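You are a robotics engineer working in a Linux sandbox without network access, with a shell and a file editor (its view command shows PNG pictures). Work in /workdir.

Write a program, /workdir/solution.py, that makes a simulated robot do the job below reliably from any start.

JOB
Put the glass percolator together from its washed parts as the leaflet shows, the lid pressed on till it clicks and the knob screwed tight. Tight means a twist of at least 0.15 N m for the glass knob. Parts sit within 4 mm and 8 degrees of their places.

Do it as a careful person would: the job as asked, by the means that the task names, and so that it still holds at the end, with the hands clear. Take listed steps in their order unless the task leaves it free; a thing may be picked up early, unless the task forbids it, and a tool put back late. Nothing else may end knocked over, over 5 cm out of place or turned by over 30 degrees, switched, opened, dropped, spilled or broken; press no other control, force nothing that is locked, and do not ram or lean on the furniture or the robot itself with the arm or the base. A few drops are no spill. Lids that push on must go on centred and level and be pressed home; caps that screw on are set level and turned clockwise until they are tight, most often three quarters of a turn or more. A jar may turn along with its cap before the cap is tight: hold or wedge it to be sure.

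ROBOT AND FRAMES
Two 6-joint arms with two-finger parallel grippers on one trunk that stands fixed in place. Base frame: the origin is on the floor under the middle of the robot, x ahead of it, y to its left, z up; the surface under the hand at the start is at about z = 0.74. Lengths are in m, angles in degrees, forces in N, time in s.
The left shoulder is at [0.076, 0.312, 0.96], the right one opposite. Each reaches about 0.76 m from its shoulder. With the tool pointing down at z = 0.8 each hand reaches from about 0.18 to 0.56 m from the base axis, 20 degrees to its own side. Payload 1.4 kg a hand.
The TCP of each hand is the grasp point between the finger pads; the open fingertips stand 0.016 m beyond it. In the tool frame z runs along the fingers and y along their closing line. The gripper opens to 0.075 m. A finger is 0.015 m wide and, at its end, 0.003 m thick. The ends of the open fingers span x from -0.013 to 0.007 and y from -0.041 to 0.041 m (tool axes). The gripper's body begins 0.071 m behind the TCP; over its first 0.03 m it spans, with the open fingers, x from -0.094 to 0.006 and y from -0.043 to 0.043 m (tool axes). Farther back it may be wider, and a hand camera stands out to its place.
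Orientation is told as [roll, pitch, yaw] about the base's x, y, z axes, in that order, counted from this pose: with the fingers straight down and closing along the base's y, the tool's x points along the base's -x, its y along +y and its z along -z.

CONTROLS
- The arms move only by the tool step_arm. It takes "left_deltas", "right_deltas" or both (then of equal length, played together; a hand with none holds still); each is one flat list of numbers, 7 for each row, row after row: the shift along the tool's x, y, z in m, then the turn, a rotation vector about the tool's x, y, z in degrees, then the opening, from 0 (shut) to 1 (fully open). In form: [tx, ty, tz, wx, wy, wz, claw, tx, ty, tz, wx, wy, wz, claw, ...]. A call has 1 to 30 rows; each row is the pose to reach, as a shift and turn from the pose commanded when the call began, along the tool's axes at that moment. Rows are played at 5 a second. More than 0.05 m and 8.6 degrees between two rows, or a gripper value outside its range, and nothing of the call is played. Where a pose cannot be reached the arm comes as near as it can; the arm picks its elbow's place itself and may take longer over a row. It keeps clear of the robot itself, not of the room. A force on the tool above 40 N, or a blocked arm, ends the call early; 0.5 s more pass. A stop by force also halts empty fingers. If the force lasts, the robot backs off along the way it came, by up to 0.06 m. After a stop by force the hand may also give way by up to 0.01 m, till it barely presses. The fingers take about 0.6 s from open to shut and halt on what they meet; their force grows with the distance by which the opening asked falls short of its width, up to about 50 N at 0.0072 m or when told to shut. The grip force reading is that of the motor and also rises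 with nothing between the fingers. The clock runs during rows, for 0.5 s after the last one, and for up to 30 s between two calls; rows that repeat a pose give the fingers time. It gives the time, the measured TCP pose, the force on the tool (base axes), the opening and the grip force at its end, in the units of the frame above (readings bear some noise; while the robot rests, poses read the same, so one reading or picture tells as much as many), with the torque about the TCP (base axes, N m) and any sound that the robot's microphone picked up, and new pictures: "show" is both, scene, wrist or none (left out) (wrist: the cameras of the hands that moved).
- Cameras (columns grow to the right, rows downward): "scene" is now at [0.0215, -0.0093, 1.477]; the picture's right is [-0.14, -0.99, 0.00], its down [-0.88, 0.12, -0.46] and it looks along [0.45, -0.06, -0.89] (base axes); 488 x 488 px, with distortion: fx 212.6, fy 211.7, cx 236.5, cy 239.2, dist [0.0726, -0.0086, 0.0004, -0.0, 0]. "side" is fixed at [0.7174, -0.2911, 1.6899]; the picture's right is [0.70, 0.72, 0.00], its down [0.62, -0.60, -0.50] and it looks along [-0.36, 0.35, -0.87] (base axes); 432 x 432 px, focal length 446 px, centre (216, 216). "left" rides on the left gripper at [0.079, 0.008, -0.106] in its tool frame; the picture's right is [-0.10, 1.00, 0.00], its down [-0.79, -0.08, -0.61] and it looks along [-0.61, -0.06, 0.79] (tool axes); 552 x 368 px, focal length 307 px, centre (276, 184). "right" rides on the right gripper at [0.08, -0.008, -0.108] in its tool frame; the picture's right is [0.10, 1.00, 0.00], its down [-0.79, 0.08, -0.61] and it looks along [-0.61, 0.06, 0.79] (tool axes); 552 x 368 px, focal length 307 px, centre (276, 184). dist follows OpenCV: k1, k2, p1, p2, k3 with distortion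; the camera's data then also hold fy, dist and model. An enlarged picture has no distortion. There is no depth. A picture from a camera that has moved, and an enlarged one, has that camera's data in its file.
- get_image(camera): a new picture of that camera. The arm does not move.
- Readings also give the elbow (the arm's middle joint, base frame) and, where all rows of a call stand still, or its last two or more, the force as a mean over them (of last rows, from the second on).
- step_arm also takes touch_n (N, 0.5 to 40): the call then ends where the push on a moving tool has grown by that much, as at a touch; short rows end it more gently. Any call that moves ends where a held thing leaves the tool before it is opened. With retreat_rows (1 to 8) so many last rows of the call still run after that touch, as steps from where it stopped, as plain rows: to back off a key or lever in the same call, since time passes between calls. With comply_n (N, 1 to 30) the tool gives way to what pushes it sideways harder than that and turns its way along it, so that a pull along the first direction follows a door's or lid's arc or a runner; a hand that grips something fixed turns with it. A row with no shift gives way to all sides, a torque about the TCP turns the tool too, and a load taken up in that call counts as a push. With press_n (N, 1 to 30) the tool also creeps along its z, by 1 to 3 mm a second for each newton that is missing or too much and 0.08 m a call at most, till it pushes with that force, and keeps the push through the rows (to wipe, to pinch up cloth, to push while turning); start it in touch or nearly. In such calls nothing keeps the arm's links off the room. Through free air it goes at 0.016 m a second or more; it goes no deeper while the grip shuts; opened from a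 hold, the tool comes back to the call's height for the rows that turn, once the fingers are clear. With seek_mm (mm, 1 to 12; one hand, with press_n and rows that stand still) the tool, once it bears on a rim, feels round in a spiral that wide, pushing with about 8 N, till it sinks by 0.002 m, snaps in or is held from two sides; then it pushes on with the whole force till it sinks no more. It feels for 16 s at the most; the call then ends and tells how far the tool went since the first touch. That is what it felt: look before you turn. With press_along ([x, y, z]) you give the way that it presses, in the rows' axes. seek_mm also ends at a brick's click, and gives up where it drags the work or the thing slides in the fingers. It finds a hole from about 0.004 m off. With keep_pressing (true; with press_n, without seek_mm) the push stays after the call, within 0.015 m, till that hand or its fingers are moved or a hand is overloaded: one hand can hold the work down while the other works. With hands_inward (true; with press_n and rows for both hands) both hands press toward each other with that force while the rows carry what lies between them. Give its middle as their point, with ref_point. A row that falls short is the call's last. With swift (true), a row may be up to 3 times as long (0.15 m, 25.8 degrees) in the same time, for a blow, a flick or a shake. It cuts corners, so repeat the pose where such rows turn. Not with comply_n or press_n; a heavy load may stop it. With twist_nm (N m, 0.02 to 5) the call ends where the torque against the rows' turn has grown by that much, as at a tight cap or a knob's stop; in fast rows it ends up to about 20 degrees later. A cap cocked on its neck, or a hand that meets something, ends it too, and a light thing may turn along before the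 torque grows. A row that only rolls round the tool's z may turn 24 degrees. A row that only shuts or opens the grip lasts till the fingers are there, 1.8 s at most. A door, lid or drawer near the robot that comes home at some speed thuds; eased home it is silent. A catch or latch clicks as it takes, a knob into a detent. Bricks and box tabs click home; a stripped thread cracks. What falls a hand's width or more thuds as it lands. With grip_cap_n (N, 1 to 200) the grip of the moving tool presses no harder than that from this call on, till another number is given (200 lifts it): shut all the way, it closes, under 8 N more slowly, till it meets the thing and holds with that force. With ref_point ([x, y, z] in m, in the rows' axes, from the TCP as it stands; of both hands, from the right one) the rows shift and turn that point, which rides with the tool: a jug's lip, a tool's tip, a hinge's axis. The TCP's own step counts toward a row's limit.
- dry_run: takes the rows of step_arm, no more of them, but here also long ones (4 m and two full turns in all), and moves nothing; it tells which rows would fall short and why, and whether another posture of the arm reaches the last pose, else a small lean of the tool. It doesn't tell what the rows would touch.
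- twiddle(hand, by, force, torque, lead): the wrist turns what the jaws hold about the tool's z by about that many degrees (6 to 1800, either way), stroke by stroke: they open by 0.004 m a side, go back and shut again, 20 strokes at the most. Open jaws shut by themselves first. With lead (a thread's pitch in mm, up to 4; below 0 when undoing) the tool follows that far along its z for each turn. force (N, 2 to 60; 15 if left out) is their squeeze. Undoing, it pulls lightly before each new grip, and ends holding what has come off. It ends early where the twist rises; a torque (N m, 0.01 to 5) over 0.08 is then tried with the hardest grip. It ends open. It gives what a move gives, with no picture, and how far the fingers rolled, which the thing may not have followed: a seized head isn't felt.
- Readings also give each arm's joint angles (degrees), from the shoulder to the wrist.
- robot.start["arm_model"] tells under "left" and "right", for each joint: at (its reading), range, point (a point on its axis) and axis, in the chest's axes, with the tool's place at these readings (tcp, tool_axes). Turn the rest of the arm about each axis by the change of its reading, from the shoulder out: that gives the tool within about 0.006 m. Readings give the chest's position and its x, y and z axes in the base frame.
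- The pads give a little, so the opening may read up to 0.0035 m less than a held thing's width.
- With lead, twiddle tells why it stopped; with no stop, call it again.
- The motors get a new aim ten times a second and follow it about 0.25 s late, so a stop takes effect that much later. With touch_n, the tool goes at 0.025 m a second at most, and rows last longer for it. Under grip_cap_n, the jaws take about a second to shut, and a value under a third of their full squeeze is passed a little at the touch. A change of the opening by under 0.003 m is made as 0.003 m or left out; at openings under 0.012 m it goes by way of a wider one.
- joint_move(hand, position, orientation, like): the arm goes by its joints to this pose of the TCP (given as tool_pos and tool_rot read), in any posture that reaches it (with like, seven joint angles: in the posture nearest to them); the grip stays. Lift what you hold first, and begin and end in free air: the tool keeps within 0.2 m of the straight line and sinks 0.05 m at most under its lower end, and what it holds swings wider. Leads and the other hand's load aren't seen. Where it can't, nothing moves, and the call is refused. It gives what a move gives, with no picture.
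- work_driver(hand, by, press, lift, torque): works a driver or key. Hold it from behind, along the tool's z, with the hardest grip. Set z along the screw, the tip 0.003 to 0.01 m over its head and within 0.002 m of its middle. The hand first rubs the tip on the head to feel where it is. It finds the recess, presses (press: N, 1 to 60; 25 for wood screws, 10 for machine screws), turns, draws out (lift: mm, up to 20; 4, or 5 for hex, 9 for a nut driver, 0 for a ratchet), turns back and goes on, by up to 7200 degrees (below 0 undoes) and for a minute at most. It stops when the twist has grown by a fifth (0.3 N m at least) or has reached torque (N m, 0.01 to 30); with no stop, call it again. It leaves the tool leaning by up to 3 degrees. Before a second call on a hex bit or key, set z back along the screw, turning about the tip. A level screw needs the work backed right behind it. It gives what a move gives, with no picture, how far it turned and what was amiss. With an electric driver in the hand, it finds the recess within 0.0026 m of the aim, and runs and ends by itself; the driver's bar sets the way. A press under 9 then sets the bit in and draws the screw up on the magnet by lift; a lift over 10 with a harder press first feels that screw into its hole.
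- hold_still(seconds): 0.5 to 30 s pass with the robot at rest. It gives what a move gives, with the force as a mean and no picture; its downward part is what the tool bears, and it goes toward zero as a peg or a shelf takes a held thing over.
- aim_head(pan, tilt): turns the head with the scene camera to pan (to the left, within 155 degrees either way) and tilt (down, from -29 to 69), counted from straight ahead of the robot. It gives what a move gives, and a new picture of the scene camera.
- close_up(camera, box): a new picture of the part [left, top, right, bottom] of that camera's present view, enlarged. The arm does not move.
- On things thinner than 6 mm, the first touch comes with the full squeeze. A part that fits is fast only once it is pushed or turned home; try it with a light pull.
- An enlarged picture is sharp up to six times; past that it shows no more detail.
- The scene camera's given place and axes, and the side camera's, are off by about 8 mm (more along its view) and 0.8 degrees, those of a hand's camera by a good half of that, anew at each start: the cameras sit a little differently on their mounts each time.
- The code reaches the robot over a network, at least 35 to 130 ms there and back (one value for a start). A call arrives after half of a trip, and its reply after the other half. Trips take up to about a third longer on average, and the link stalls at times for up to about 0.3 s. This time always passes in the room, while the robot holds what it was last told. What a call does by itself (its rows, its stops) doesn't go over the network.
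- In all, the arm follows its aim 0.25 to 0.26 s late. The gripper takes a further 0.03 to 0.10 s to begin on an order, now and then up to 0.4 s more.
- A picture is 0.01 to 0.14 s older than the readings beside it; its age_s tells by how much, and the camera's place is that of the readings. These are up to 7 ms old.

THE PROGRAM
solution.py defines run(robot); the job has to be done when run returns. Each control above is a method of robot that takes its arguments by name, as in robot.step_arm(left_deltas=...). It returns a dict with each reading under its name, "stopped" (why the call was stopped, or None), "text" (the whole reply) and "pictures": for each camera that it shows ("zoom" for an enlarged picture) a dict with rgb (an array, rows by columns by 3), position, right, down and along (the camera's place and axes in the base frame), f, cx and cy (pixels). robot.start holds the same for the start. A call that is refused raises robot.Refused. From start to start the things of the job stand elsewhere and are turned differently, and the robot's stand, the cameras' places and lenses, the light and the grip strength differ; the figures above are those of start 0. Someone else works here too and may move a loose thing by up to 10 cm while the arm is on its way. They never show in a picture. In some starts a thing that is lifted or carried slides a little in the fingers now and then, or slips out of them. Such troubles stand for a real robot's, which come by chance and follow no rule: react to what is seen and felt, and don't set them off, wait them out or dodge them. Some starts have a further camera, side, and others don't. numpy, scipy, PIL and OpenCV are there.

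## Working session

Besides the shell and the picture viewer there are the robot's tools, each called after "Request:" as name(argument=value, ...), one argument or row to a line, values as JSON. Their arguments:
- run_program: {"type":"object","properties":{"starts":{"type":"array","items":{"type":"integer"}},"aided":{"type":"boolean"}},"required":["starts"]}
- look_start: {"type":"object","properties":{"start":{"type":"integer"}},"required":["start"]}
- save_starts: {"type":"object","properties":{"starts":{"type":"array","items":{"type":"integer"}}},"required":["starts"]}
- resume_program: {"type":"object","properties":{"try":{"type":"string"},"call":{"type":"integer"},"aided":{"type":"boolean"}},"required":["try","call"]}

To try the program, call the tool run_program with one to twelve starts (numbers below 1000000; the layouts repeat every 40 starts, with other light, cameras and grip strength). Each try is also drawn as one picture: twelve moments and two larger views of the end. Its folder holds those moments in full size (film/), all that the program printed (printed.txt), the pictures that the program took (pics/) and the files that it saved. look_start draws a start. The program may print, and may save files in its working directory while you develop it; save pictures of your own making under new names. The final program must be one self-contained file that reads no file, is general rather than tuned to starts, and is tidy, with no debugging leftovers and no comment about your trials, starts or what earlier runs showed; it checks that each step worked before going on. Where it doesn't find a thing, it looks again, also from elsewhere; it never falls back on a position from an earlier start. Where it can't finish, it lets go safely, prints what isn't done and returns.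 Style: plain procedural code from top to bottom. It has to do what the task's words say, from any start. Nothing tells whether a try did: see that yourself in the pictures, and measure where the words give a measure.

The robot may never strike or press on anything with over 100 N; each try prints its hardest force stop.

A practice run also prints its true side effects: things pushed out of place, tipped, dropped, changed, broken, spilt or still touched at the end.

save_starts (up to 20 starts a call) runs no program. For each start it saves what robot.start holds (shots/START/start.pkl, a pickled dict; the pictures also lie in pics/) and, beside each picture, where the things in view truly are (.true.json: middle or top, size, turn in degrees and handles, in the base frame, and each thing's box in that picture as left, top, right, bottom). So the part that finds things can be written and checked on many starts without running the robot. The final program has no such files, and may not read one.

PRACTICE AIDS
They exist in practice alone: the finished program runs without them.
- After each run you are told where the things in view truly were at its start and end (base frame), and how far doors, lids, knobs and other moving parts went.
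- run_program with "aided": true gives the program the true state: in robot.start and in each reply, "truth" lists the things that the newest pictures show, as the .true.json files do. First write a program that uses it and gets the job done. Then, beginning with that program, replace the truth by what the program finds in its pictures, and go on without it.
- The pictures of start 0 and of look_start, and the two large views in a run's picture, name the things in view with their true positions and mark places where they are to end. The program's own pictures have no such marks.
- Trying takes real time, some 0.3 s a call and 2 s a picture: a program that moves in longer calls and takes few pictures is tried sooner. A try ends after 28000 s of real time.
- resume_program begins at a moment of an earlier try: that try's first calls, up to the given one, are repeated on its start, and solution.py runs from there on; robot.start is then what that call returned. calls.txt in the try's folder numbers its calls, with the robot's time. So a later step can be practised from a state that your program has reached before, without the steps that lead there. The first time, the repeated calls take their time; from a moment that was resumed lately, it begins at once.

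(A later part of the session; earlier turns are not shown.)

```bash
cd /workdir; cat src/f_survey.py src/g_pick.py
```

```text
# ---------------------------------------------------------------- finding the parts with the head camera

VIEW_LOW, VIEW_HIGH, VIEW_SCALE = np.array([0.10, -0.76]), np.array([0.92, 0.76]), 1300


def head_tile(robot, shot, corners):
    """An enlarged picture from the head camera that takes in these points."""
    x = project({"camera": camera_of(shot), "f": 1, "centre": 0}, corners)[0]
    k1, k2, _, _, k3 = shot.get("dist", np.zeros(5))
    r2 = (x ** 2).sum(1, keepdims=True)
    uv = x * shot["f"] * (1 + k1 * r2 + k2 * r2 ** 2 + k3 * r2 ** 3) + [shot["cx"], shot["cy"]]
    size = np.array(shot["rgb"].shape[1::-1])
    half = size * np.clip((np.ptp(uv, axis=0) / size).max() + 0.01, 0.17, 0.99) / 2
    middle = np.clip((uv.min(0) + uv.max(0)) / 2, half, size - half)
    return robot.close_up(camera="scene", box=np.r_[middle - half, middle + half].tolist())["pictures"]["zoom"]


def head_tiles(robot):
    shot = robot.aim_head(pan=0, tilt=60)["pictures"]["scene"]
    xs, ys = (VIEW_LOW[0], 0.46, VIEW_HIGH[0]), np.linspace(VIEW_LOW[1], VIEW_HIGH[1], 5)
    return [head_tile(robot, shot, np.array([[x, y, TABLE] for x in xs[i:i + 2] for y in ys[j:j + 2]]))
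            for i in range(2) for j in range(4)]


def from_above(tiles):
    """Join pictures that were taken from one place into one that looks straight down on the table."""
    eye = np.array(tiles[0]["position"])
    rows, columns = np.rint((VIEW_HIGH - VIEW_LOW) * VIEW_SCALE).astype(int)
    cy, cx = (VIEW_HIGH - eye[:2]) * VIEW_SCALE + 0.5
    rgb, best = np.zeros((rows, columns, 3), np.uint8), np.zeros((rows, columns))
    points = np.dstack(np.broadcast_arrays(VIEW_HIGH[0] - np.arange(rows)[:, None] / VIEW_SCALE,
                                           VIEW_HIGH[1] - np.arange(columns) / VIEW_SCALE, TABLE))
    for tile in tiles:
        uv = project({"camera": camera_of(tile), "f": tile["f"], "centre": np.array([tile["cx"], tile["cy"]]) - 0.5}, points)[0]
        inside = np.minimum(uv, np.array(tile["rgb"].shape[1::-1]) - 1 - uv).min(2)
        rgb[inside > best] = cv2.remap(tile["rgb"], uv.astype(np.float32), None, cv2.INTER_CUBIC)[inside > best]
        best = np.maximum(best, inside)
    pic = prepare({"rgb": rgb, "position": eye, "right": [0, -1, 0], "down": [-1, 0, 0], "along": -UP,
                   "f": VIEW_SCALE * (eye[2] - TABLE), "cx": cx, "cy": cy})
    pic["free"] = best > 3
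    pic["grain"] = float(np.median(np.hypot(pic["gx"], pic["gy"])[pic["free"]][::7].sum(1))) * 0.7
    see_table(pic)
    return pic


def disc(radius):
    return cv2.getStructuringElement(cv2.MORPH_ELLIPSE, (2 * int(radius * VIEW_SCALE) + 1,) * 2)


def blobs(mask, least):
    """The connected patches of a mask that are larger than so many square metres, the largest first."""
    _, labels, stats, _ = cv2.connectedComponentsWithStats(mask.astype(np.uint8))
    return [labels == k for k in 1 + np.argsort(-stats[1:, 4]) if stats[k, 4] > least * VIEW_SCALE ** 2]


def pixels(mask):
    return np.argwhere(mask)[:, ::-1].astype(np.int32)


def value_at(image, pic, points):
    uv = np.clip(np.rint(project(pic, points)[0]).astype(int), 0, np.array(image.shape[1::-1]) - 1)
    return image[uv[..., 1], uv[..., 0]]


def see_table(pic):
    """Mark in the picture what has the table's colour, how much warmer in colour the rest is, and the table's extent."""
    lab = cv2.GaussianBlur(pic["lab"], (0, 0), 1.0)
    hue = lab[..., 1:] / (lab[..., :1] + 8)
    middle = np.array([[x, y, TABLE] for x in np.linspace(0.2, 0.6, 20) for y in np.linspace(-0.45, 0.45, 20)])
    samples = value_at(hue, pic, middle)[value_at(pic["free"], pic, middle)]
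    alike = (np.linalg.norm(samples[:, None] - samples, axis=2) < 0.04) * np.linalg.norm(samples, axis=1)
    own = np.median(samples[alike[alike.sum(1).argmax()] > 0], axis=0)
    pic["warm"] = hue[..., 0] - own[0]
    pic["bare"] = pic["free"] & (np.linalg.norm(hue - own, axis=2) < max(0.45 * np.linalg.norm(own), 0.04))
    bare = cv2.morphologyEx(pic["bare"].astype(np.uint8), cv2.MORPH_OPEN, disc(0.006))
    patches = blobs(bare, 0.004)
    hull = cv2.convexHull(pixels(patches[0])[::7]) if patches else np.zeros((3, 2), np.int32)
    pic["table"] = cv2.fillConvexPoly(np.zeros_like(bare), hull, 1) > 0


def standing_things(pic):
    """Boxes for the leaflet and other large things at the back, from the line where each meets the table."""
    other = cv2.morphologyEx((pic["table"] & ~pic["bare"]).astype(np.uint8), cv2.MORPH_CLOSE, disc(0.004))
    boxes, eye = [], pic["camera"][:3, 3] * [1, 1, 0]
    for blob in blobs(cv2.morphologyEx(other, cv2.MORPH_OPEN, disc(0.036)), 0.004):
        points = onto_plane(pic, pixels(blob)[::5], TABLE)
        if np.hypot(*points[:, :2].T).max() < 0.78:
            continue
        bearing, distance = np.rint(2 * heading(points - eye)), np.hypot(*(points - eye)[:, :2].T)
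        foot = np.array([points[bearing == b][distance[bearing == b].argmin()] for b in np.unique(bearing)])
        backs = level(heading(foot.mean(0)) + np.arange(-50, 50.1, 0.5))
        depth = backs @ foot.T
        votes = (np.abs(depth[..., None] - depth[:, None]) < 0.003).sum(2)
        k, i = np.unravel_index(votes.argmax(), votes.shape)
        along = np.cross(UP, backs[k])
        span = foot[np.abs(depth[k] - depth[k, i]) < 0.04] @ along
        lean = turn(along * np.radians(18 if np.ptp(span) > 0.25 else 0))
        pose = frame(lean @ np.c_[backs[k], along, UP], backs[k] * depth[k, i] + UP * TABLE)
        boxes.append((pose, np.array([0, span.min() - 0.015, -0.02]), np.array([0.15, span.max() + 0.015, 0.29])))
        pic["table"] &= cv2.dilate(blob.astype(np.uint8), disc(0.008)) == 0
    return boxes


def find_board(pic):
    """The wooden board's pose, or None. A part of it may be hidden under the robot."""
    wood = cv2.morphologyEx(((pic["warm"] > 0.27) & pic["table"]).astype(np.uint8), cv2.MORPH_OPEN, disc(0.003))
    votes = (wood - 1.0 * pic["bare"])[::3, ::3].astype(np.float32)
    across = np.arange(-42, 43) * 3 / VIEW_SCALE
    offsets = np.dstack(np.broadcast_arrays(-across[:, None], -across, 0))
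    best = 0.0015 * (VIEW_SCALE / 3) ** 2, None
    for yaw in np.arange(0, 180, 3.0):
        shape = (np.abs(offsets @ level(yaw)) < 0.087) & (np.abs(offsets @ level(yaw + 90)) < 0.033)
        _, score, _, uv = cv2.minMaxLoc(cv2.filter2D(votes, -1, shape.astype(np.float32), borderType=cv2.BORDER_CONSTANT))
        if score > best[0]:
            best = score, frame(turn(UP * np.radians(yaw)), onto_plane(pic, np.array(uv) * 3, TABLE + 0.011) - UP * 0.011)
    return best[1]


def rests_on(world, name, at):
    """The height of what a part at this point stands on: the table, the board, or the board's blocks for the ring."""
    if world["board"] is None or name == POT:
        return TABLE
    x, y, _ = np.abs(carry(np.linalg.inv(world["board"]), at))
    if name == RING and np.hypot(x - 0.05, y) < 0.014:
        return TABLE + 0.020
    return TABLE + 0.012 * (x < 0.085 and y < 0.032)


def candidates(world, pic, name):
    """Places in the picture where the upright part's edges fit, each with its score. A closed pot is found by its lid."""
    closed = name == POT and LID in world["stack"]
    m, lift, found = MODELS[LID if closed else name], UP * (PLACE[LID][2] if closed else 0.015 * (name == RING)), []
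    step = 0.07 if SIZE[name][1] > 0.1 else 0.13
    for x in np.arange(VIEW_LOW[0] + step / 2, VIEW_HIGH[0] - 0.06, step):
        for y in np.arange(VIEW_LOW[1] + step / 2, VIEW_HIGH[1], step):
            middle = np.array([x, y, TABLE])
            if value_at(pic["table"], pic, middle + step / 2 * level(np.arange(0, 360, 45))).any():
                scale = project(pic, middle + lift + UP * m["at"][:, 2].mean())[1] / pic["f"]
                for score, shift in slide(m, upright(middle + lift), pic, int(step / 2 / scale) + 3, 1.3):
                    found.append((score, middle + pic["camera"][:3, :2] @ shift * scale))
    out = []
    for _, at in sorted(found, key=lambda x: -x[0]):
        if len(out) < 8 and value_at(pic["table"], pic, at) and all(np.linalg.norm(at - other) > 0.004 for _, other in out):
            pose, score, _ = fit(m, upright(at + lift), [pic], (0.01, 0.01, 0.008, 0.7, 0.7, 0.01), reaches=(4, 3, 2, 2))
            middle = m["at"][:, 2].mean() * UP
            uv, height = project(pic, carry(pose, middle))[0], middle[2] + lift[2] * closed
            ground = rests_on(world, name, onto_plane(pic, uv, TABLE + 0.01 + height))
            out.append((score, onto_plane(pic, uv, ground + height) - UP * height))
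    return out


HANDLE = np.array([[52, 111], [62, 112], [72, 108], [79, 98], [82, 85], [82, 70], [81, 55]]) / 1000
SPOUT = np.array([[-48, 105], [-56, 118], [-64, 132]]) / 1000


def with_handle(pic, at):
    """The pot's pose, with x toward its black handle."""
    yaws = np.arange(0, 360, 3.0)
    points = at + level(yaws)[:, None] * HANDLE[:, :1] + UP * HANDLE[:, 1:]
    light = value_at(cv2.blur(pic["lab"][..., 0], (7, 7)), pic, points).mean(1)
    return frame(turn(UP * np.radians(yaws[light.argmin()])), at)


def covered(pic, name, pose):
    """How much the part covers each pixel of the picture: fully, or a little where it is the pot's glass."""
    mask = np.zeros(pic["free"].shape, np.float32)
    edge = np.rint(outline(MODELS[name], pose, pic)[1]).astype(np.int32)
    height = MODELS[name]["at"][:, 2]
    if name == POT:
        base = project(pic, pose[:3, 3] + 0.046 * level(np.arange(0, 360, 20)))[0].astype(np.int32)
        cv2.fillConvexPoly(mask, cv2.convexHull(np.vstack([edge, base])), 0.25)
        lines = [project(pic, carry(pose, np.insert(path, 1, 0, axis=1)))[0].astype(np.int32) for path in (HANDLE, SPOUT)]
        cv2.polylines(mask, lines, False, 1, 40)
        cv2.polylines(mask, [cv2.convexHull(edge[height > 0.13])], True, 1, 10)
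        return mask
    for piece in (edge[height < 0.02], edge[height > 0.015]) if name == STEM else (edge,):
        cv2.fillConvexPoly(mask, cv2.convexHull(piece), 1)
    return cv2.dilate(mask, disc(0.0016))


def find_spring(world, pic, taken):
    """The spring is too fine to be found by its edges from afar. It is a small spot that is steel grey and full of edges."""
    left = (taken < 1) & pic["table"]
    steel = left & ~pic["bare"] & (pic["warm"] > 0) & (pic["warm"] < 0.32)
    busy = left * np.minimum(np.hypot(pic["gx"][..., 0], pic["gy"][..., 0]) / (0.04 * pic["lab"][..., 0] + 3 * pic["grain"]), 1)
    core, around = disc(0.0055) / disc(0.0055).sum(), disc(0.017) / disc(0.017).sum()
    score = np.sqrt(np.prod([np.maximum(cv2.filter2D(x, -1, core) - 0.6 * cv2.filter2D(x, -1, around), 0)
                             for x in (steel.astype(np.float32), busy.astype(np.float32))], axis=0))
    score *= (1 - taken) * cv2.erode(pic["table"].astype(np.uint8), disc(0.012))
    v, u = np.nonzero((score >= cv2.dilate(score, disc(0.012))) & (score > 0.45))
    for k in np.argsort(-score[v, u]):
        at = onto_plane(pic, [u[k], v[k]], TABLE + 0.009)
        if all(np.linalg.norm((at - other)[:2]) > 0.02 for other in world["no spring"]):
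            return {SPRING: upright(np.r_[at[:2], rests_on(world, SPRING, at)])}
    return {}


SEEN = {POT: 0.35, STEM: 0.36, COLLAR: 0.52, BASKET: 0.5, FILTER: 0.55, PLATE: 0.5, LID: 0.45, RING: 0.5, KNOB: 0.3}


def find_parts(world, pic, names):
    """Give each of these parts the best place in the picture that no surer part has taken."""
    places = [(np.inf, name, pose) for name, pose in world["parts"].items() if name not in names]
    for name in set(names) - {SPRING}:
        places += [(score / SEEN[name], name, upright(at)) for score, at in candidates(world, pic, name)]
    found, taken = {}, np.zeros(pic["free"].shape, np.float32)
    for sureness, name, pose in sorted(places, key=lambda x: -x[0] - 10 * (x[1] == POT and x[0] > 1.3)):
        if sureness < 1 or name in found:
            continue
        pose = with_handle(pic, pose[:3, 3]) if name == POT and name in names else pose
        own = covered(pic, name, pose)
        apart = all(np.hypot(*(pose - place)[:2, 3]) > max(SIZE[name][0], SIZE[other][0]) for other, place in found.items())
        if sureness == np.inf or apart and taken[own > 0].mean() < 0.7:
            found[name], taken = pose, np.maximum(taken, own)
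            for part, place in world["stack"].items() if name == POT else ():
                taken = np.maximum(taken, covered(pic, part, pose @ place))
    found.update(find_spring(world, pic, taken) if SPRING in names else {})
    return {name: found[name] for name in names if name in found}


def loose_parts(world):
    """The pot, and the parts that are neither in it nor in a hand."""
    held = [arm["held"] for arm in world["arms"].values()]
    return [name for name in SIZE if name not in world["stack"] and name not in held]


def map_table(world, pic):
    world["boxes"] = standing_things(pic)
    world["board"] = find_board(pic)
    world["parts"] = {}
    world["parts"] = find_parts(world, pic, loose_parts(world))
    world["rough"] = {SPRING}
    grid = np.array([[x, y, TABLE] for x in np.arange(0.25, 0.6, 0.03) for y in np.arange(-0.48, 0.5, 0.03)])
    world["spots"] = grid[value_at(cv2.erode(pic["table"].astype(np.uint8), disc(0.05)), pic, grid) > 0]


def survey(world):
    """Fold the arms away and find everything on the table."""
    for arm in world["arms"].values():
        park(world, arm)
    map_table(world, from_above(head_tiles(world["robot"])))


# ---------------------------------------------------------------- taking a part

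# The part's width where it is gripped, how high above its underside the fingertips go, and the squeeze in N.
GRIP = {STEM: (0.0078, 0.095, 30), SPRING: (0.013, 0.004, 10), COLLAR: (0.020, 0.0015, 20), BASKET: (0.0124, 0.024, 30),
        FILTER: (0.021, 0.006, 20), PLATE: (0.0176, 0.004, 20), LID: (0.028, 0.0195, 40), RING: (0.0045, -0.003, 12),
        KNOB: (0.038, 0.004, 30)}
GOOD = {POT: 0.42, STEM: 0.3, SPRING: 0.25, COLLAR: 0.45, BASKET: 0.45, FILTER: 0.55, PLATE: 0.45, LID: 0.45, RING: 0.55, KNOB: 0.35}
PAD = np.array([-0.001, 0, 0.011])
RING_WALL = 0.0174
YAWS = np.arange(-105, 106, 15.0)


def lying(name, at, yaw):
    """The pose of a part that lies on its side with its middle over that point."""
    radius, height = SIZE[name]
    return frame(np.c_[-UP, level(yaw + 90), level(yaw)], at + UP * (radius - 0.0005) - level(yaw) * height / 2)


def foot(name, pose):
    """The point that a grip of the part is reckoned from: the middle of its underside, if it stands."""
    if pose[2, 2] > 0.9:
        return pose[:3, 3]
    return carry(pose, UP * SIZE[name][1] / 2) - UP * (SIZE[name][0] + GRIP[name][1] - 0.0015)


def grip_pose(name, at, yaw, pitch):
    """The tool's pose that grips the part when it stands at that point."""
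    rot = attitude(yaw, pitch)
    pos = at - rot @ (PAD + [0.002, RING_WALL, 0] if name == RING else PAD)
    tips = at[..., 2] + (GRIP[name][1] if name != RING else np.where(at[..., 2] > TABLE + 0.016, -0.003, -0.0005))
    pos[..., 2] = tips - (rot[..., 2, :] @ FINGER_OUTLINE[1:3].T / 1000).min(-1)
    return frame(rot, pos)


def wide_gap(name):
    return GRIP[name][0] + (0.014 if name in (BASKET, RING) else 0.02)


def stand_off(name, at):
    """From where the hand comes to a part: from above, and from the front where the part is close to the robot."""
    return UP * (0.06 if name == STEM else 0.045) + level(0) * np.clip(0.26 - at[..., :1], 0, 0.04)


def postures(world, arm, goals, away, gap, skip):
    """Joint angles for these tool poses, and a cost for each: it has to be reached, also so far away, with room round it."""
    shape, cost = goals.shape[:-2], np.full(goals.shape[:-2], np.inf)
    q, high = np.zeros(shape + (6,)), np.zeros(shape + (6,))
    ok = np.hypot(*np.moveaxis(carry(goals, np.array([[-0.044, 0, -0.17]]))[..., 0, :2] - arm["base"][:2], -1, 0)) < 0.6
    for poses, out in ((goals, q), (shifted(goals, away), high)):
        if ok.any():
            out[ok], miss = inverse(arm, poses[ok], None if out is q else q[ok])
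            ok[ok] = miss < 0.001
    if ok.any():
        room = np.minimum(clearance(world, arm, q[ok], gap, None, skip), clearance(world, arm, high[ok], gap, None, skip))
        bent = np.maximum(40 - np.minimum(q[ok][:, 2], high[ok][:, 2]), 0)
        cost[ok] = np.where(room > -0.004, np.abs(q[ok][:, 5]) / 100 + bent / 30 + (np.maximum(0.02 - room, 0) / 0.008) ** 2, np.inf)
    return q, cost


def spun(pose, step):
    return [pose @ frame(turn(UP * np.radians(angle)), np.zeros(3)) for angle in range(0, 360, step)]


def look(arm, name, pose, aside, solids=()):
    """Find the part near that pose in a new picture. Gives its pose, the share of it that was found, and the covariance."""
    m = MODELS[name]
    pic = snap(arm, carry(pose, m["at"][m["at"][:, 2] > 0.1] if name == POT else m["at"]), aside + 0.003)
    pic["solids"] = solids
    if name == SPRING:
        return locate(m, spun(pose, 30), pic, aside, aside, spin=20)
    return locate(m, [pose], pic, aside, aside)


def look_lying(arm, at):
    """Find the spring where it may lie on its side, at any angle."""
    pic = snap(arm, at[None] + UP * 0.007, 0.03)
    poses = [pose for yaw in range(0, 180, 10) for pose in spun(lying(SPRING, at, yaw), 90)]
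    return locate(MODELS[SPRING], poses, pic, 0.02, 0, 10, spin=30)


def reach(arm, goal, **options):
    """Move the tool in a straight line to that pose."""
    now = tool_pose(arm)
    share = np.linspace(0, 1, 2 + int(np.linalg.norm(goal[:3, 3] - now[:3, 3]) / 0.012))[1:, None]
    line = frame(turn(share * turn_of(goal[:3, :3] @ now[:3, :3].T)) @ now[:3, :3], now[:3, 3] + share * (goal[:3, 3] - now[:3, 3]))
    glide(arm, inverse(arm, line, joints(arm), 1.0)[0], **options)


def rise(arm, by, **options):
    reach(arm, shifted(tool_pose(arm), UP * by), **options)


def settle(arm, point, goal, aside, deep):
    """Bring a point that rides with the tool to the goal, within so much aside and so much in height."""
    for _ in range(3):
        miss = goal - carry(tool_pose(arm), point)
        if np.hypot(*miss[:2]) < aside and abs(miss[2]) < deep:
            break
        tolerance = np.array([aside * 80, deep * 110, 9, aside * 150, 9, 9])
        creep(arm, way_to(arm, point, goal, [0, 1, 3]), tolerance)


def check_grip(arm, aside=0.004):
    """See how the part lies in the fingers."""
    name = arm["held"]
    if arm["opening"] < GRIP[name][0] * 0.6 - 0.002:
        raise Trouble("the %s is not in the fingers" % name)
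    pose, score, _ = look(arm, name, tool_pose(arm) @ arm["grasp"], aside)
    if score < GOOD[name]:
        pose, score, _ = look(arm, name, tool_pose(arm) @ arm["grasp"], 0.015)
    if score < GOOD[name] * 0.7:
        raise Trouble("the %s is not to be seen in the fingers" % name)
    arm["grasp"] = np.linalg.inv(tool_pose(arm)) @ pose


def sight(world, arm, name):
    """Find the part from where the hand is about to take it, and note where it stands or lies."""
    pose, rough = world["parts"][name], name in world["rough"]
    seen, score, cov = look(arm, name, pose, 0.03 if rough else 0.02)
    if name == SPRING and rough and score < 0.45:
        seen, score, cov = max((seen, score, cov), look_lying(arm, foot(name, pose)), key=lambda x: x[1])
    if score < GOOD[name]:
        world["no spring"] += [pose[:3, 3]] * (name == SPRING)
        raise Trouble("the %s is not where it was" % name)
    if seen[2, 2] > 0.9:
        seen = learn(arm, seen, cov, pose[:3, 3], 12 if rough else 3)
    world["parts"][name] = seen
    world["rough"].discard(name)
    return seen


def pick(world, arm, name, yaw, pitch):
    """Take the part and lift it. Gives False, with nothing touched, if it turns out to lie otherwise than was thought."""
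    before = world["parts"][name]
    at = foot(name, before)
    travel(world, arm, inverse(arm, shifted(grip_pose(name, at, yaw, pitch), stand_off(name, at)))[0], wide_gap(name) + 0.015)
    seen = sight(world, arm, name)
    if angle_between(seen[:3, 2], before[:3, 2]) > 30:
        return False
    if seen[2, 2] < 0.9:
        yaw += (heading(seen[:3, 2]) - yaw + 90) % 180 - 90
    for height in (0.012, 0):
        goal = shifted(grip_pose(name, foot(name, seen), yaw, pitch), UP * height)
        reach(arm, goal, gap=wide_gap(name), pace=0.5, free=height > 0)
        if height == 0:
            settle(arm, PAD, carry(goal, PAD), 0.001, 0.0015)
        again, score, _ = look(arm, name, seen, 0.005)
        if score > GOOD[name] * 0.8:
            seen = again
    goal = grip_pose(name, foot(name, seen), yaw, pitch)
    settle(arm, PAD, carry(goal, PAD), 0.0015, 0.002)
    set_gap(arm, 0, grip_cap_n=GRIP[name][2])
    send(arm, [arm["aim"]] * 3)
    grasp = np.linalg.inv(tool_pose(arm)) @ seen
    centring = RING_WALL * (name == RING) - carry(grasp, UP * (GRIP[name][1] + 0.006))[1]
    arm["held"], arm["grasp"] = name, shifted(grasp, [0, centring, 0])
    del world["parts"][name]
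    rise(arm, 0.015, pace=0.5)
    reach(arm, shifted(goal, stand_off(name, at)))
    check_grip(arm)
    return True


def let_go(arm, gap):
    set_gap(arm, gap)
    arm["held"] = None


def put_down(world, arm, at, yaw, pitch):
    """Set the held part on the table at that point."""
    name, rot = arm["held"], attitude(yaw, pitch)
    radius, height = SIZE[name]
    axis = rot @ arm["grasp"][:3, 2]
    standing = abs(axis[2]) > 0.8
    askew = turn_of(swing(axis, UP * np.sign(axis[2]) if standing else unit(axis * [1, 1, 0])))
    rot = turn(askew * min(1, np.radians(5) / np.linalg.norm(askew))) @ rot
    axis, middle = rot @ arm["grasp"][:3, 2], rot @ carry(arm["grasp"], UP * height / 2)
    lowest = min(middle[2] - abs(axis[2]) * height / 2 - np.hypot(*axis[:2]) * radius, (FINGER_OUTLINE @ rot[2]).min() / 1000)
    goal = frame(rot, at - np.r_[middle[:2], lowest])
    travel(world, arm, inverse(arm, shifted(goal, UP * 0.03))[0])
    check_grip(arm)
    reach(arm, shifted(goal, UP * -0.003), pace=0.3, free=False)
    note("down", name)
    at = np.r_[carry(tool_pose(arm) @ arm["grasp"], UP * height / 2)[:2], TABLE]
    let_go(arm, wide_gap(name))
    world["parts"][name] = upright(at) if standing else lying(name, at, heading(axis))
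    world["rough"].add(name)
    rise(arm, max(0.04, height - GRIP[name][1] + 0.02), pace=0.5)
    sight(world, arm, name)
```

```bash
cd /workdir; cat src/h_place.py src/i_knob.py src/j_route.py src/k_main.py
```

```text
# ---------------------------------------------------------------- setting a part in its place

# Heights above the table: of what the part has to go over, and of its underside when it is let go and when seated.
PLACE = {STEM: (0.132, 0.005, 0.004), SPRING: (0.146, 0.075, 0.062), COLLAR: (0.146, 0.083, 0.080),
         BASKET: (0.146, 0.092, 0.089), FILTER: (0.146, 0.098, 0.091), PLATE: (0.146, 0.127, 0.125),
         LID: (0.146, 0.127, 0.125), RING: (0.160, 0.158, 0.143), KNOB: (0.157, 0.152, 0.147)}
HOVER = 0.007


def release_height(name, pitch):
    """How low the part can be brought before it is let go, without the fingers meeting the pot's rim."""
    loose = PLACE[name][1]
    if name in (LID, RING, KNOB):
        return loose
    corners = both_fingers(np.array([FINGER_BODIES[0][4:], FINGER_WAIST, FINGER_BODIES[1][4:5] + FINGER_BODIES[1][6:]]), GRIP[name][0] + 0.008)[0]
    edges = np.vstack([np.linspace(corners[0, 1], corners[1, 1]), np.linspace(corners[1, 1], corners[2, 1]),
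                       np.linspace(corners[0, 3], corners[1, 3]), np.linspace(corners[1, 3], corners[2, 3])])
    points = carry(grip_pose(name, np.array([0, 0, loose]), 0, pitch), edges / 1000)
    return loose + max(0, 0.134 - points[np.hypot(*points[:, :2].T) > 0.04, 2].min())


def best_place(world, arm, name, pitch):
    """The best yaw to set the part into the pot with, and its cost."""
    pot = world["parts"][POT][:3, 3]
    yaws = heading(pot - arm["base"]) + YAWS
    entry, loose = PLACE[name][0], release_height(name, pitch)
    goals = grip_pose(name, pot + UP * loose, yaws, pitch)
    cost = postures(world, arm, goals, UP * (entry + 0.025 - loose), GRIP[name][0] + 0.006, (POT, name))[1]
    return yaws[cost.argmin()], cost.min()


def stack_solids(world, pot, skip=None):
    return [(MODELS[POT]["profile"], pot)] + [(MODELS[name]["profile"], pot @ pose) for name, pose in world["stack"].items()
                                              if name not in (skip, SPRING)]


def held_solid(arm):
    return [(MODELS[arm["held"]]["profile"], tool_pose(arm) @ arm["grasp"])] if arm["held"] not in (None, SPRING) else []


def see_pot(world, arm, aside):
    """Find the pot in the hand's camera by its rim, or by its lid once that is on."""
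    known, lift = world["parts"][POT], UP * PLACE[LID][2]
    name = LID if LID in world["stack"] else POT
    solids = held_solid(arm) + [(MODELS[part]["profile"], known @ pose) for part, pose in world["stack"].items() if part in (RING, KNOB)]
    seen, score, cov = look(arm, name, shifted(known, lift) if name == LID else known, aside, solids)
    if score < GOOD[name]:
        raise Trouble("the pot is not where it was")
    lever = np.eye(6)
    if name == POT:
        lever[:3, 3:] = np.cross(np.eye(3), -lift)
        seen = seen @ upright(lift)
    if aside > 0.01:
        seen = learn(arm, seen, lever @ cov @ lever.T, known[:3, 3] + lift)
    world["parts"][POT] = frame(known[:3, :3], seen[:3, 3] - lift)


def see_stacked(world, arm, name, slack):
    """Measure how a part that is already in the pot stands there. Gives the share of it that was found."""
    pot = world["parts"][POT]
    m, prior = MODELS[name], pot @ upright(UP * PLACE[name][2])
    pose = pot @ world["stack"][name]
    pic = snap(arm, carry(pose, m["at"][m["at"][:, 2] > 0.1] if name == STEM else m["at"]), 0.006)
    pic["solids"] = stack_solids(world, pot, name) + held_solid(arm)
    guesses = [pose] + [shifted(pose, pic["camera"][:3, :2] @ shift * project(pic, pose[:3, 3])[1] / pic["f"])
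                        for _, shift in slide(m, pose, pic, 40)]
    pose, score, _ = max((fit(m, guess, [pic], slack, prior) for guess in guesses), key=lambda x: x[1])
    if score > 0.2:
        world["stack"][name] = np.linalg.inv(pot) @ pose
    return score


def target(world, name, height):
    """The point at that height on the axis that the part has to follow, and the way of that axis."""
    guide = np.eye(4) if name in (STEM, LID, RING, KNOB) else world["stack"][STEM]
    guide = world["parts"][POT] @ guide
    return carry(guide, UP * (world["parts"][POT][2, 3] + height - guide[2, 3])), guide[:3, 2]


def hold_at(arm, at, axis, yaw):
    """The tool's pose that holds the part's underside at that point, along that axis."""
    if arm["held"] == RING:
        axis = turn(level(yaw) * np.radians(-4)) @ axis
    held = tool_pose(arm) @ arm["grasp"]
    rot = swing(held[:3, 2], axis) @ tool_pose(arm)[:3, :3]
    rot = turn(axis * np.radians((yaw - heading(rot[:, 1]) + 270) % 360 - 180)) @ rot
    return frame(rot, at - rot @ arm["grasp"][:3, 3])


def line_up(world, arm, name, yaw):
    """Bring the part over its place, so that a turn of the shoulder alone will thread it on."""
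    entry = PLACE[name][0]
    reach(arm, hold_at(arm, *target(world, name, entry + HOVER), yaw), pace=0.5)
    for _ in range(8):
        check_grip(arm)
        see_pot(world, arm, 0.004)
        step = way_to(arm, arm["grasp"][:3, 3], target(world, name, entry)[0], [0, 1, 3])
        miss = np.abs(step[[0, 3]] * [0.0075, 0.0043])
        note("line", name, step=step[[0, 1, 3]], miss=miss * 1000, q=arm["q"])
        if miss.max() < (0.002 if name == STEM else 0.0006):
            return
        step[1] = 0
        creep(arm, step, np.array([0.04, 9, 9, 0.09, 9, 9]))
    if miss.max() > 0.0015:
        raise Trouble("the %s cannot be lined up" % name)


def height_of(world, arm):
    """How high the held part's underside is above the pot's."""
    return (tool_pose(arm) @ arm["grasp"])[2, 3] - world["parts"][POT][2, 3]


def sink(world, arm, height):
    """Lower the held part to that height by the shoulder alone, pressing with a few newtons at most. Did it get there?"""
    start = arm["q"] + arm["sag"]
    name = arm["held"]
    step = way_to(arm, arm["grasp"][:3, 3], target(world, name, height)[0], [0, 1, 3])[1]
    shoulder = np.eye(6)[1]
    for lead in (0.7, 1.0, 1.3, 1.6):
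        aims = [start + shoulder * (lead * arm["friction"][1] + share * step) for share in (0.3, 0.6, 0.8, 1, 1, 1)]
        send(arm, aims[0 if lead < 1 else 3:])
        if height_of(world, arm) < height + 0.002:
            break
    send(arm, [arm["q"] + arm["sag"]])
    return height_of(world, arm) < height + 0.0025


def press_lid(arm):
    """Press the lid down, harder step by step, till it clicks."""
    middle = carry(arm["grasp"], UP * 0.025)
    for force in (6, 10, 14, 17, 20, 23, 26, 30, 34):
        press(arm, middle, force)
        if "snap" in arm["heard"] or "click" in arm["heard"]:
            break
    press(arm, middle, 0)
    note("pressed", LID, force=force)
    if "snap" not in arm["heard"] and "click" not in arm["heard"]:
        raise Trouble("the lid does not click")


def seat_ring(world, arm, yaw, pitch):
    """Where the ring has caught on the lid's neck, push it down with a fingertip on each side of the neck."""
    pot = world["parts"][POT]
    for _ in range(3):
        guesses = [pot @ frame(turn(level(way) * np.radians(tilt)), UP * height)
                   for way in range(0, 360, 45) for tilt, height in ((10, 0.152), (17, 0.150))]
        pic = snap(arm, pot[None, :3, 3] + UP * 0.15, 0.03)
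        pic["solids"] = stack_solids(world, pot, RING)
        flat = fit(MODELS[RING], pot @ upright(UP * PLACE[RING][2]), [pic], (0.0015, 0.0015, 0.0008, 1.5, 1.5, 0.01))
        caught = max((fit(MODELS[RING], guess, [pic], (0.002, 0.002, 0.004, 6, 6, 0.01)) for guess in guesses), key=lambda x: x[1])
        height = (flat if flat[1] > caught[1] - 0.05 else caught)[0][2, 3] - pot[2, 3]
        note("ring", RING, flat=flat[1], caught=caught[1], height=height * 1000)
        if max(flat[1], caught[1]) < 0.3:
            del world["stack"][RING]
            raise Trouble("the ring is not on the lid")
        if height < PLACE[RING][2] + 0.002:
            return
        above = grip_pose(LID, pot[:3, 3] + UP * (0.165 - GRIP[LID][1]), yaw, pitch)
        above = shifted(above, (carry(above, PAD) - carry(above, FINGER_OUTLINE[2] * [1, 0, 1] / 1000)) * [1, 1, 0])
        reach(arm, above, gap=0.0315, pace=0.5)
        see_pot(world, arm, 0.004)
        settle(arm, PAD, carry(above, PAD) + (world["parts"][POT] - pot)[:3, 3], 0.0007, 0.003)
        rise(arm, -0.018, pace=0.3, free=False)
        set_gap(arm, 0.036)
        rise(arm, 0.035, pace=0.5)
        see_pot(world, arm, 0.004)
        pot = world["parts"][POT]


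def held_pitch(arm):
    """The hand's pitch when the part that it holds is upright."""
    return np.degrees(np.arctan2(arm["grasp"][0, 2], -arm["grasp"][2, 2]))


def place(world, arm, name):
    pitch = held_pitch(arm)
    yaw = best_place(world, arm, name, pitch)[0]
    entry, loose, seat = PLACE[name][0], release_height(name, pitch), PLACE[name][2]
    aside = level(yaw + 90) * (SIZE[name][0] + 0.015) * (1 if arm["hand"] == "left" else -1)
    travel(world, arm, inverse(arm, hold_at(arm, world["parts"][POT][:3, 3] + aside + UP * (entry + 0.02), UP, yaw))[0])
    check_grip(arm)
    see_pot(world, arm, 0.02)
    if name not in (STEM, LID, RING, KNOB):
        see_stacked(world, arm, STEM, (0.001, 0.001, 0.0004, 0.7, 0.7, 0.01))
    line_up(world, arm, name, yaw)
    arm["heard"] = ""
    entered = sink(world, arm, max(entry - 0.006, loose))
    note("entered", name, ok=entered)
    if not entered:
        raise Trouble("the %s does not go on" % name)
    if loose < entry - 0.006:
        reach(arm, hold_at(arm, *target(world, name, loose), yaw), pace=0.3, free=False)
    note("lowered", name)
    if name == LID:
        press_lid(arm)
    let_go(arm, GRIP[name][0] + 0.008)
    world["stack"][name] = upright(UP * seat)
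    rise(arm, max(0.03 + entry - loose - GRIP[name][1], 0.03), pace=0.5)
    note("released", name)
    see_pot(world, arm, 0.004)
    if name in (STEM, SPRING, COLLAR, BASKET, FILTER, PLATE):
        see_stacked(world, arm, STEM, (0.001, 0.001, 0.0004, 0.7, 0.7, 0.01))
    if name in (COLLAR, BASKET, FILTER, PLATE):
        see_stacked(world, arm, name, (0.001, 0.001, 0.01, 2, 2, 0.01))
    if name == RING:
        seat_ring(world, arm, yaw, pitch)


# ---------------------------------------------------------------- screwing the knob tight

TIGHT, MOST_TURN = 0.15, 1700
LIGHT_PRESS, HARD_PRESS = 16, 33


def twist(arm, by, force):
    """Turn the held knob clockwise about the vertical while pressing on it. Gives the torque that this took."""
    start, middle = tool_pose(arm), carry(arm["grasp"], UP * 0.01)
    centre = carry(start, middle)
    turns = turn(np.outer(np.radians(np.linspace(0, by, 4)[1:]), -UP))
    path = inverse(arm, frame(turns, centre - turns @ centre) @ start, joints(arm), 1.0)[0]
    lead = arm["sag"] - arm["error"][:6] + np.clip((path[-1] - joints(arm)) / 0.25, -1, 1) * arm["friction"]
    aims = [q + lead + strain(arm, q, middle, -force * UP) for q in path]
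    send(arm, aims + aims[-1:] * 2)
    now, reply = tool_pose(arm), arm["reply"]
    lever = now[:3, 3] - carry(now, middle)
    return (reply[arm["hand"] + "_torque"] + np.cross(lever, reply.get(arm["hand"] + "_mean force", arm["force"])))[2]


def grip_knob(world, arm, yaw, pitch):
    """Turn the open hand round the knob to that yaw and grip it."""
    height = PLACE[KNOB][1] - 0.001
    now = heading(tool_pose(arm)[:3, 1]) - 90
    yaws = np.linspace(yaw + (now - yaw + 180) % 360 - 180, yaw, 8)
    glide(arm, inverse(arm, grip_pose(KNOB, world["parts"][POT][:3, 3] + UP * (height + 0.003), yaws, pitch), joints(arm), 1.0)[0], pace=0.8)
    see_pot(world, arm, 0.006)
    at = world["parts"][POT][:3, 3] + UP * height
    settle(arm, PAD, carry(grip_pose(KNOB, at, yaw, pitch), PAD), 0.001, 0.0012)
    set_gap(arm, 0, grip_cap_n=200)
    send(arm, [arm["aim"]] * 2)
    if arm["opening"] < GRIP[KNOB][0] - 0.007:
        raise Trouble("the knob is not in the fingers")
    arm["grasp"] = np.linalg.inv(tool_pose(arm)) @ upright(at)


def best_stroke(world):
    """The arm and pitch that turn the knob best, and the yaws between which they can."""
    at, strokes = world["parts"][POT][:3, 3] + UP * PLACE[KNOB][1], []
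    for arm in world["arms"].values():
        yaws = heading(at - arm["base"]) + YAWS
        for pitch in (-10, -16, -22, -28, -34):
            cost = postures(world, arm, grip_pose(KNOB, at, yaws, pitch), UP * 0.02, wide_gap(KNOB), (POT, KNOB))[1]
            strokes += [(cost[k:k + steps + 1].max() + 6 / steps - pitch / 20, arm, pitch, yaws[k + steps], yaws[k])
                        for steps in (8, 6, 4, 2) for k in range(len(yaws) - steps)]
    best = min(strokes, key=lambda x: x[0])
    if best[0] == np.inf:
        raise Trouble("the hand has no room to turn the knob")
    return best[1:]


def stroke(arm, by, idle, stiff):
    """Turn the knob by up to so much, step by step, and note the torque of each step as idle or as stiff.
    While the knob is stiff it is pressed hard, so that lid and pot stay put. Gives True once it is tight."""
    force = 0
    while by > 0:
        want, step = (HARD_PRESS, 6.0) if stiff else (LIGHT_PRESS, 12.0)
        if force != want:
            force = want
            press(arm, PAD, force)
        torque = twist(arm, step, force)
        extra = torque - np.median(idle) if len(idle) > 4 else 0.0
        note("twist", KNOB, by=by, torque=torque, extra=extra, force=force)
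        by -= step
        if extra > 0.08:
            stiff.append(extra)
        else:
            idle.append(torque)
            stiff.clear()
        if len(stiff) > 3 and np.mean(stiff[-3:]) > TIGHT + 0.05 or len(stiff) > 9 and np.mean(np.sort(stiff)[-4:]) > TIGHT:
            return True
    return False


def screw_knob(world):
    """Run the knob down stroke by stroke till it is tight."""
    arm, pitch, first, last = best_stroke(world)
    note("stroke", KNOB, left=arm["hand"] == "left", pitch=pitch, first=first, last=last)
    park(world, arm["other"])
    at = world["parts"][POT][:3, 3] + UP * PLACE[KNOB][1]
    travel(world, arm, inverse(arm, grip_pose(KNOB, at + UP * 0.035, (first + last) / 2, pitch))[0], wide_gap(KNOB))
    see_pot(world, arm, 0.02)
    reach(arm, grip_pose(KNOB, world["parts"][POT][:3, 3] + UP * (PLACE[KNOB][1] + 0.004), (first + last) / 2, pitch), pace=0.5)
    idle, stiff, tight = world.setdefault("idle", {}).setdefault(arm["hand"], []), [], False
    for _ in range(int(MOST_TURN / (first - last))):
        grip_knob(world, arm, first, pitch)
        tight = stroke(arm, first - last, idle, stiff)
        press(arm, PAD, 0)
        set_gap(arm, wide_gap(KNOB))
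        if tight or len(stiff) > 30:
            break
    rise(arm, 0.035, pace=0.5)
    if not tight:
        raise Trouble("the knob does not get tight")
    see_pot(world, arm, 0.006)
    see_stacked(world, arm, KNOB, (0.001, 0.001, 0.004, 3, 3, 0.01))
    note("tight", KNOB)


# ---------------------------------------------------------------- which hand takes a part where

PLACE_PITCHES = np.array([-10.0, -16, -22, -28, -34, -40])
PITCHES = np.r_[-46, PLACE_PITCHES[::-1], 0, 10, 20, 28, 36]


def slant_cost(pitch):
    return np.abs(pitch + 22) / 14


def grip_costs(world, arm, name, at, pitches, yaws=None):
    """For a part at each of these points: the best yaw of the hand at each pitch, and its cost."""
    yaws = heading(at - arm["base"])[:, None] + YAWS if yaws is None else np.broadcast_to(yaws, (len(at), len(yaws)))
    goals = grip_pose(name, at[:, None, None], yaws[:, None], pitches[:, None])
    cost = postures(world, arm, goals, stand_off(name, at)[:, None, None], wide_gap(name), (name,))[1]
    if name == RING and at[0, 2] > TABLE + 0.015:
        cost += 6 * np.cos(np.radians(yaws[:, None] - heading(world["board"][:3, 0]))) ** 4
    return np.take_along_axis(yaws, cost.argmin(2), 1), cost.min(2)


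def free_spots(world, name):
    """Places on the table where the part has room."""
    stand, spots = posts(world, (name,)), world["spots"]
    room = (np.linalg.norm(spots[:, None, :2] - stand[:, :2], axis=2) - stand[:, 2]).min(1)
    if world["board"] is not None:
        room = np.minimum(room, box_distance(carry(np.linalg.inv(world["board"]), spots), *BOARD))
    for pose, low, high in world["boxes"]:
        room = np.minimum(room, box_distance(carry(np.linalg.inv(pose), spots), low, high) - 0.03)
    return spots[room > SIZE[name][0] + 0.03]


def place_costs(world, name):
    costs = {hand: np.array([best_place(world, arm, name, pitch)[1] for pitch in PLACE_PITCHES]) + slant_cost(PLACE_PITCHES)
             for hand, arm in world["arms"].items()}
    if min(cost.min() for cost in costs.values()) == np.inf:
        raise Trouble("no hand reaches the pot")
    return costs


def rate_spots(world, name, near):
    """The free places on the table, and for each the cost of taking the part there and on from there into the pot."""
    spots, places = free_spots(world, name), place_costs(world, name)
    onward = np.full(len(spots), np.inf)
    for hand, arm in world["arms"].items():
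        best = np.argsort(places[hand] + 0.01 * slant_cost(PLACE_PITCHES))[:2] if places[hand].min() < np.inf else [2]
        cost = grip_costs(world, arm, name, spots, PLACE_PITCHES[best])[1]
        onward = np.minimum(onward, (cost + np.minimum(places[hand][best], 12)).min(1))
    if onward.min(initial=np.inf) == np.inf:
        raise Trouble("there is no room to set the %s down" % name)
    return spots[onward < np.inf], (onward + 1.5 * np.linalg.norm(spots - near, axis=1))[onward < np.inf]


def best_spot(world, arm, name, pitch, spots, onward):
    """The cost of setting the part down at the best of these places, and that place with the hand's yaw and pitch there."""
    yaws, cost = (x[:, 0] for x in grip_costs(world, arm, name, spots, np.array([pitch])))
    k = (cost + onward).argmin()
    return cost[k] + onward[k], (spots[k], yaws[k], pitch)


def route(world, name):
    """The next move for a part on the table: the arm, its yaw and pitch to take it with, and where it goes.
    That is None for the pot; else it is a point on the table, with the hand's yaw and pitch there."""
    pose, places = world["parts"][name], place_costs(world, name)
    standing, at = pose[2, 2] > 0.9, foot(name, pose)
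    along = None if standing else heading(pose[:3, 2]) + np.array([0, 180.0])
    takes = [(arm, *(x[0] for x in grip_costs(world, arm, name, at[None], PITCHES, along))) for arm in world["arms"].values()]
    moves = [(cost[PITCHES == pitch][0] + onward, arm, yaws[PITCHES == pitch][0], pitch, None)
             for arm, yaws, cost in takes if standing for pitch, onward in zip(PLACE_PITCHES, places[arm["hand"]])]
    if min([move[0] for move in moves], default=np.inf) > 3.5:
        spots, onward = rate_spots(world, name, at)
        for arm, yaws, cost in takes:
            pitches, extra = PITCHES, slant_cost(PITCHES) + 1
            if not standing and cost.min() < np.inf:
                k = (cost + extra).argmin()
                roomy = 20 + 20 * np.abs(np.hypot(*(spots - arm["base"])[:, :2].T) - 0.47)
                value, goal = best_spot(world, arm, name, PITCHES[k], spots, roomy)
                moves.append((cost[k] + value, arm, yaws[k], PITCHES[k], goal))
                # Turned by a right angle, a lying part stands. It rights itself when it is let go a little askew.
                slants = PITCHES - np.copysign(90, PITCHES)
                pitches = np.clip(slants, PITCHES[0], PITCHES[-1])
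                extra = np.where(np.abs(slants - pitches) < 15, np.abs(slants - pitches) / 5, np.inf)
            for k in np.argsort(cost + extra)[:2]:
                if cost[k] + extra[k] < np.inf:
                    value, goal = best_spot(world, arm, name, pitches[k], spots, onward)
                    moves.append((cost[k] + extra[k] + value, arm, yaws[k], PITCHES[k], goal))
    best = min(moves, key=lambda x: x[0], default=[np.inf])
    if best[0] == np.inf:
        raise Trouble("no hand can take the %s where it is" % name)
    note("route", name, cost=best[0], left=best[1]["hand"] == "left", yaw=best[2], pitch=best[3], goal=np.r_[best[4][0], best[4][1:]] if best[4] else 0)
    return best[1:]


# ---------------------------------------------------------------- the job

MOST_TROUBLES = 5


def back_off(world):
    """Bring both hands up clear of the work, and note it if a part has left the fingers."""
    for arm in world["arms"].values():
        arm["aim"] = arm["q"]
        if not arm["held"] and arm["gap"] < arm["opening"]:
            set_gap(arm, arm["opening"] + 0.01)
        centres, radii = body_balls(arm, joints(arm), arm["opening"], load(arm))
        by = TABLE + 0.175 - (centres[:, 2] - radii).min()
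        if by > 0:
            reach(arm, shifted(tool_pose(arm), UP * by + stand_off(None, tool_pose(arm)[:3, 3]) * [1, 1, 0]), pace=0.5)
        if arm["held"]:
            try:
                check_grip(arm)
            except Trouble:
                if arm["opening"] < 0.001:
                    let_go(arm, 0.03)


def advance(world, name, anew):
    """Make the next move with this part: into the pot, or first to a better place on the table.
    With anew, a part that is still in the hand is set down to be gripped afresh."""
    if POT not in world["parts"]:
        search(world, POT)
    for arm in world["arms"].values():
        if arm["held"]:
            pitch = held_pitch(arm)
            if anew or not -45 < pitch < -5 or best_place(world, arm, name, pitch)[1] > 6:
                spots, onward = rate_spots(world, name, tool_pose(arm)[:3, 3])
                return put_down(world, arm, *best_spot(world, arm, name, np.clip(pitch, PITCHES[0], PITCHES[-1]), spots, onward)[1])
            return place(world, arm, name)
    if name not in world["parts"]:
        search(world, name)
    arm, yaw, pitch, goal = route(world, name)
    park(world, arm["other"])
    if pick(world, arm, name, yaw, pitch):
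        put_down(world, arm, *goal) if goal else place(world, arm, name)


def search(world, name):
    raise Trouble("the %s is nowhere to be seen" % name)


def finish_step(world, name):
    """Go on with one part till it is in its place. After any trouble, back off and look at everything again."""
    troubles = 0
    for _ in range(3 * MOST_TROUBLES):
        try:
            if troubles and world["stale"]:
                back_off(world)
                survey(world)
            world["stale"] = False
            if name not in world["stack"]:
                advance(world, name, troubles % 2 == 0)
            if name in world["stack"]:
                return screw_knob(world) if name == KNOB else None
        except Trouble as trouble:
            print("%s: %s" % (name, trouble))
            troubles, world["stale"] = troubles + 1, True
            if troubles == MOST_TROUBLES:
                break
    raise Trouble("the %s could not be fitted" % name)
```

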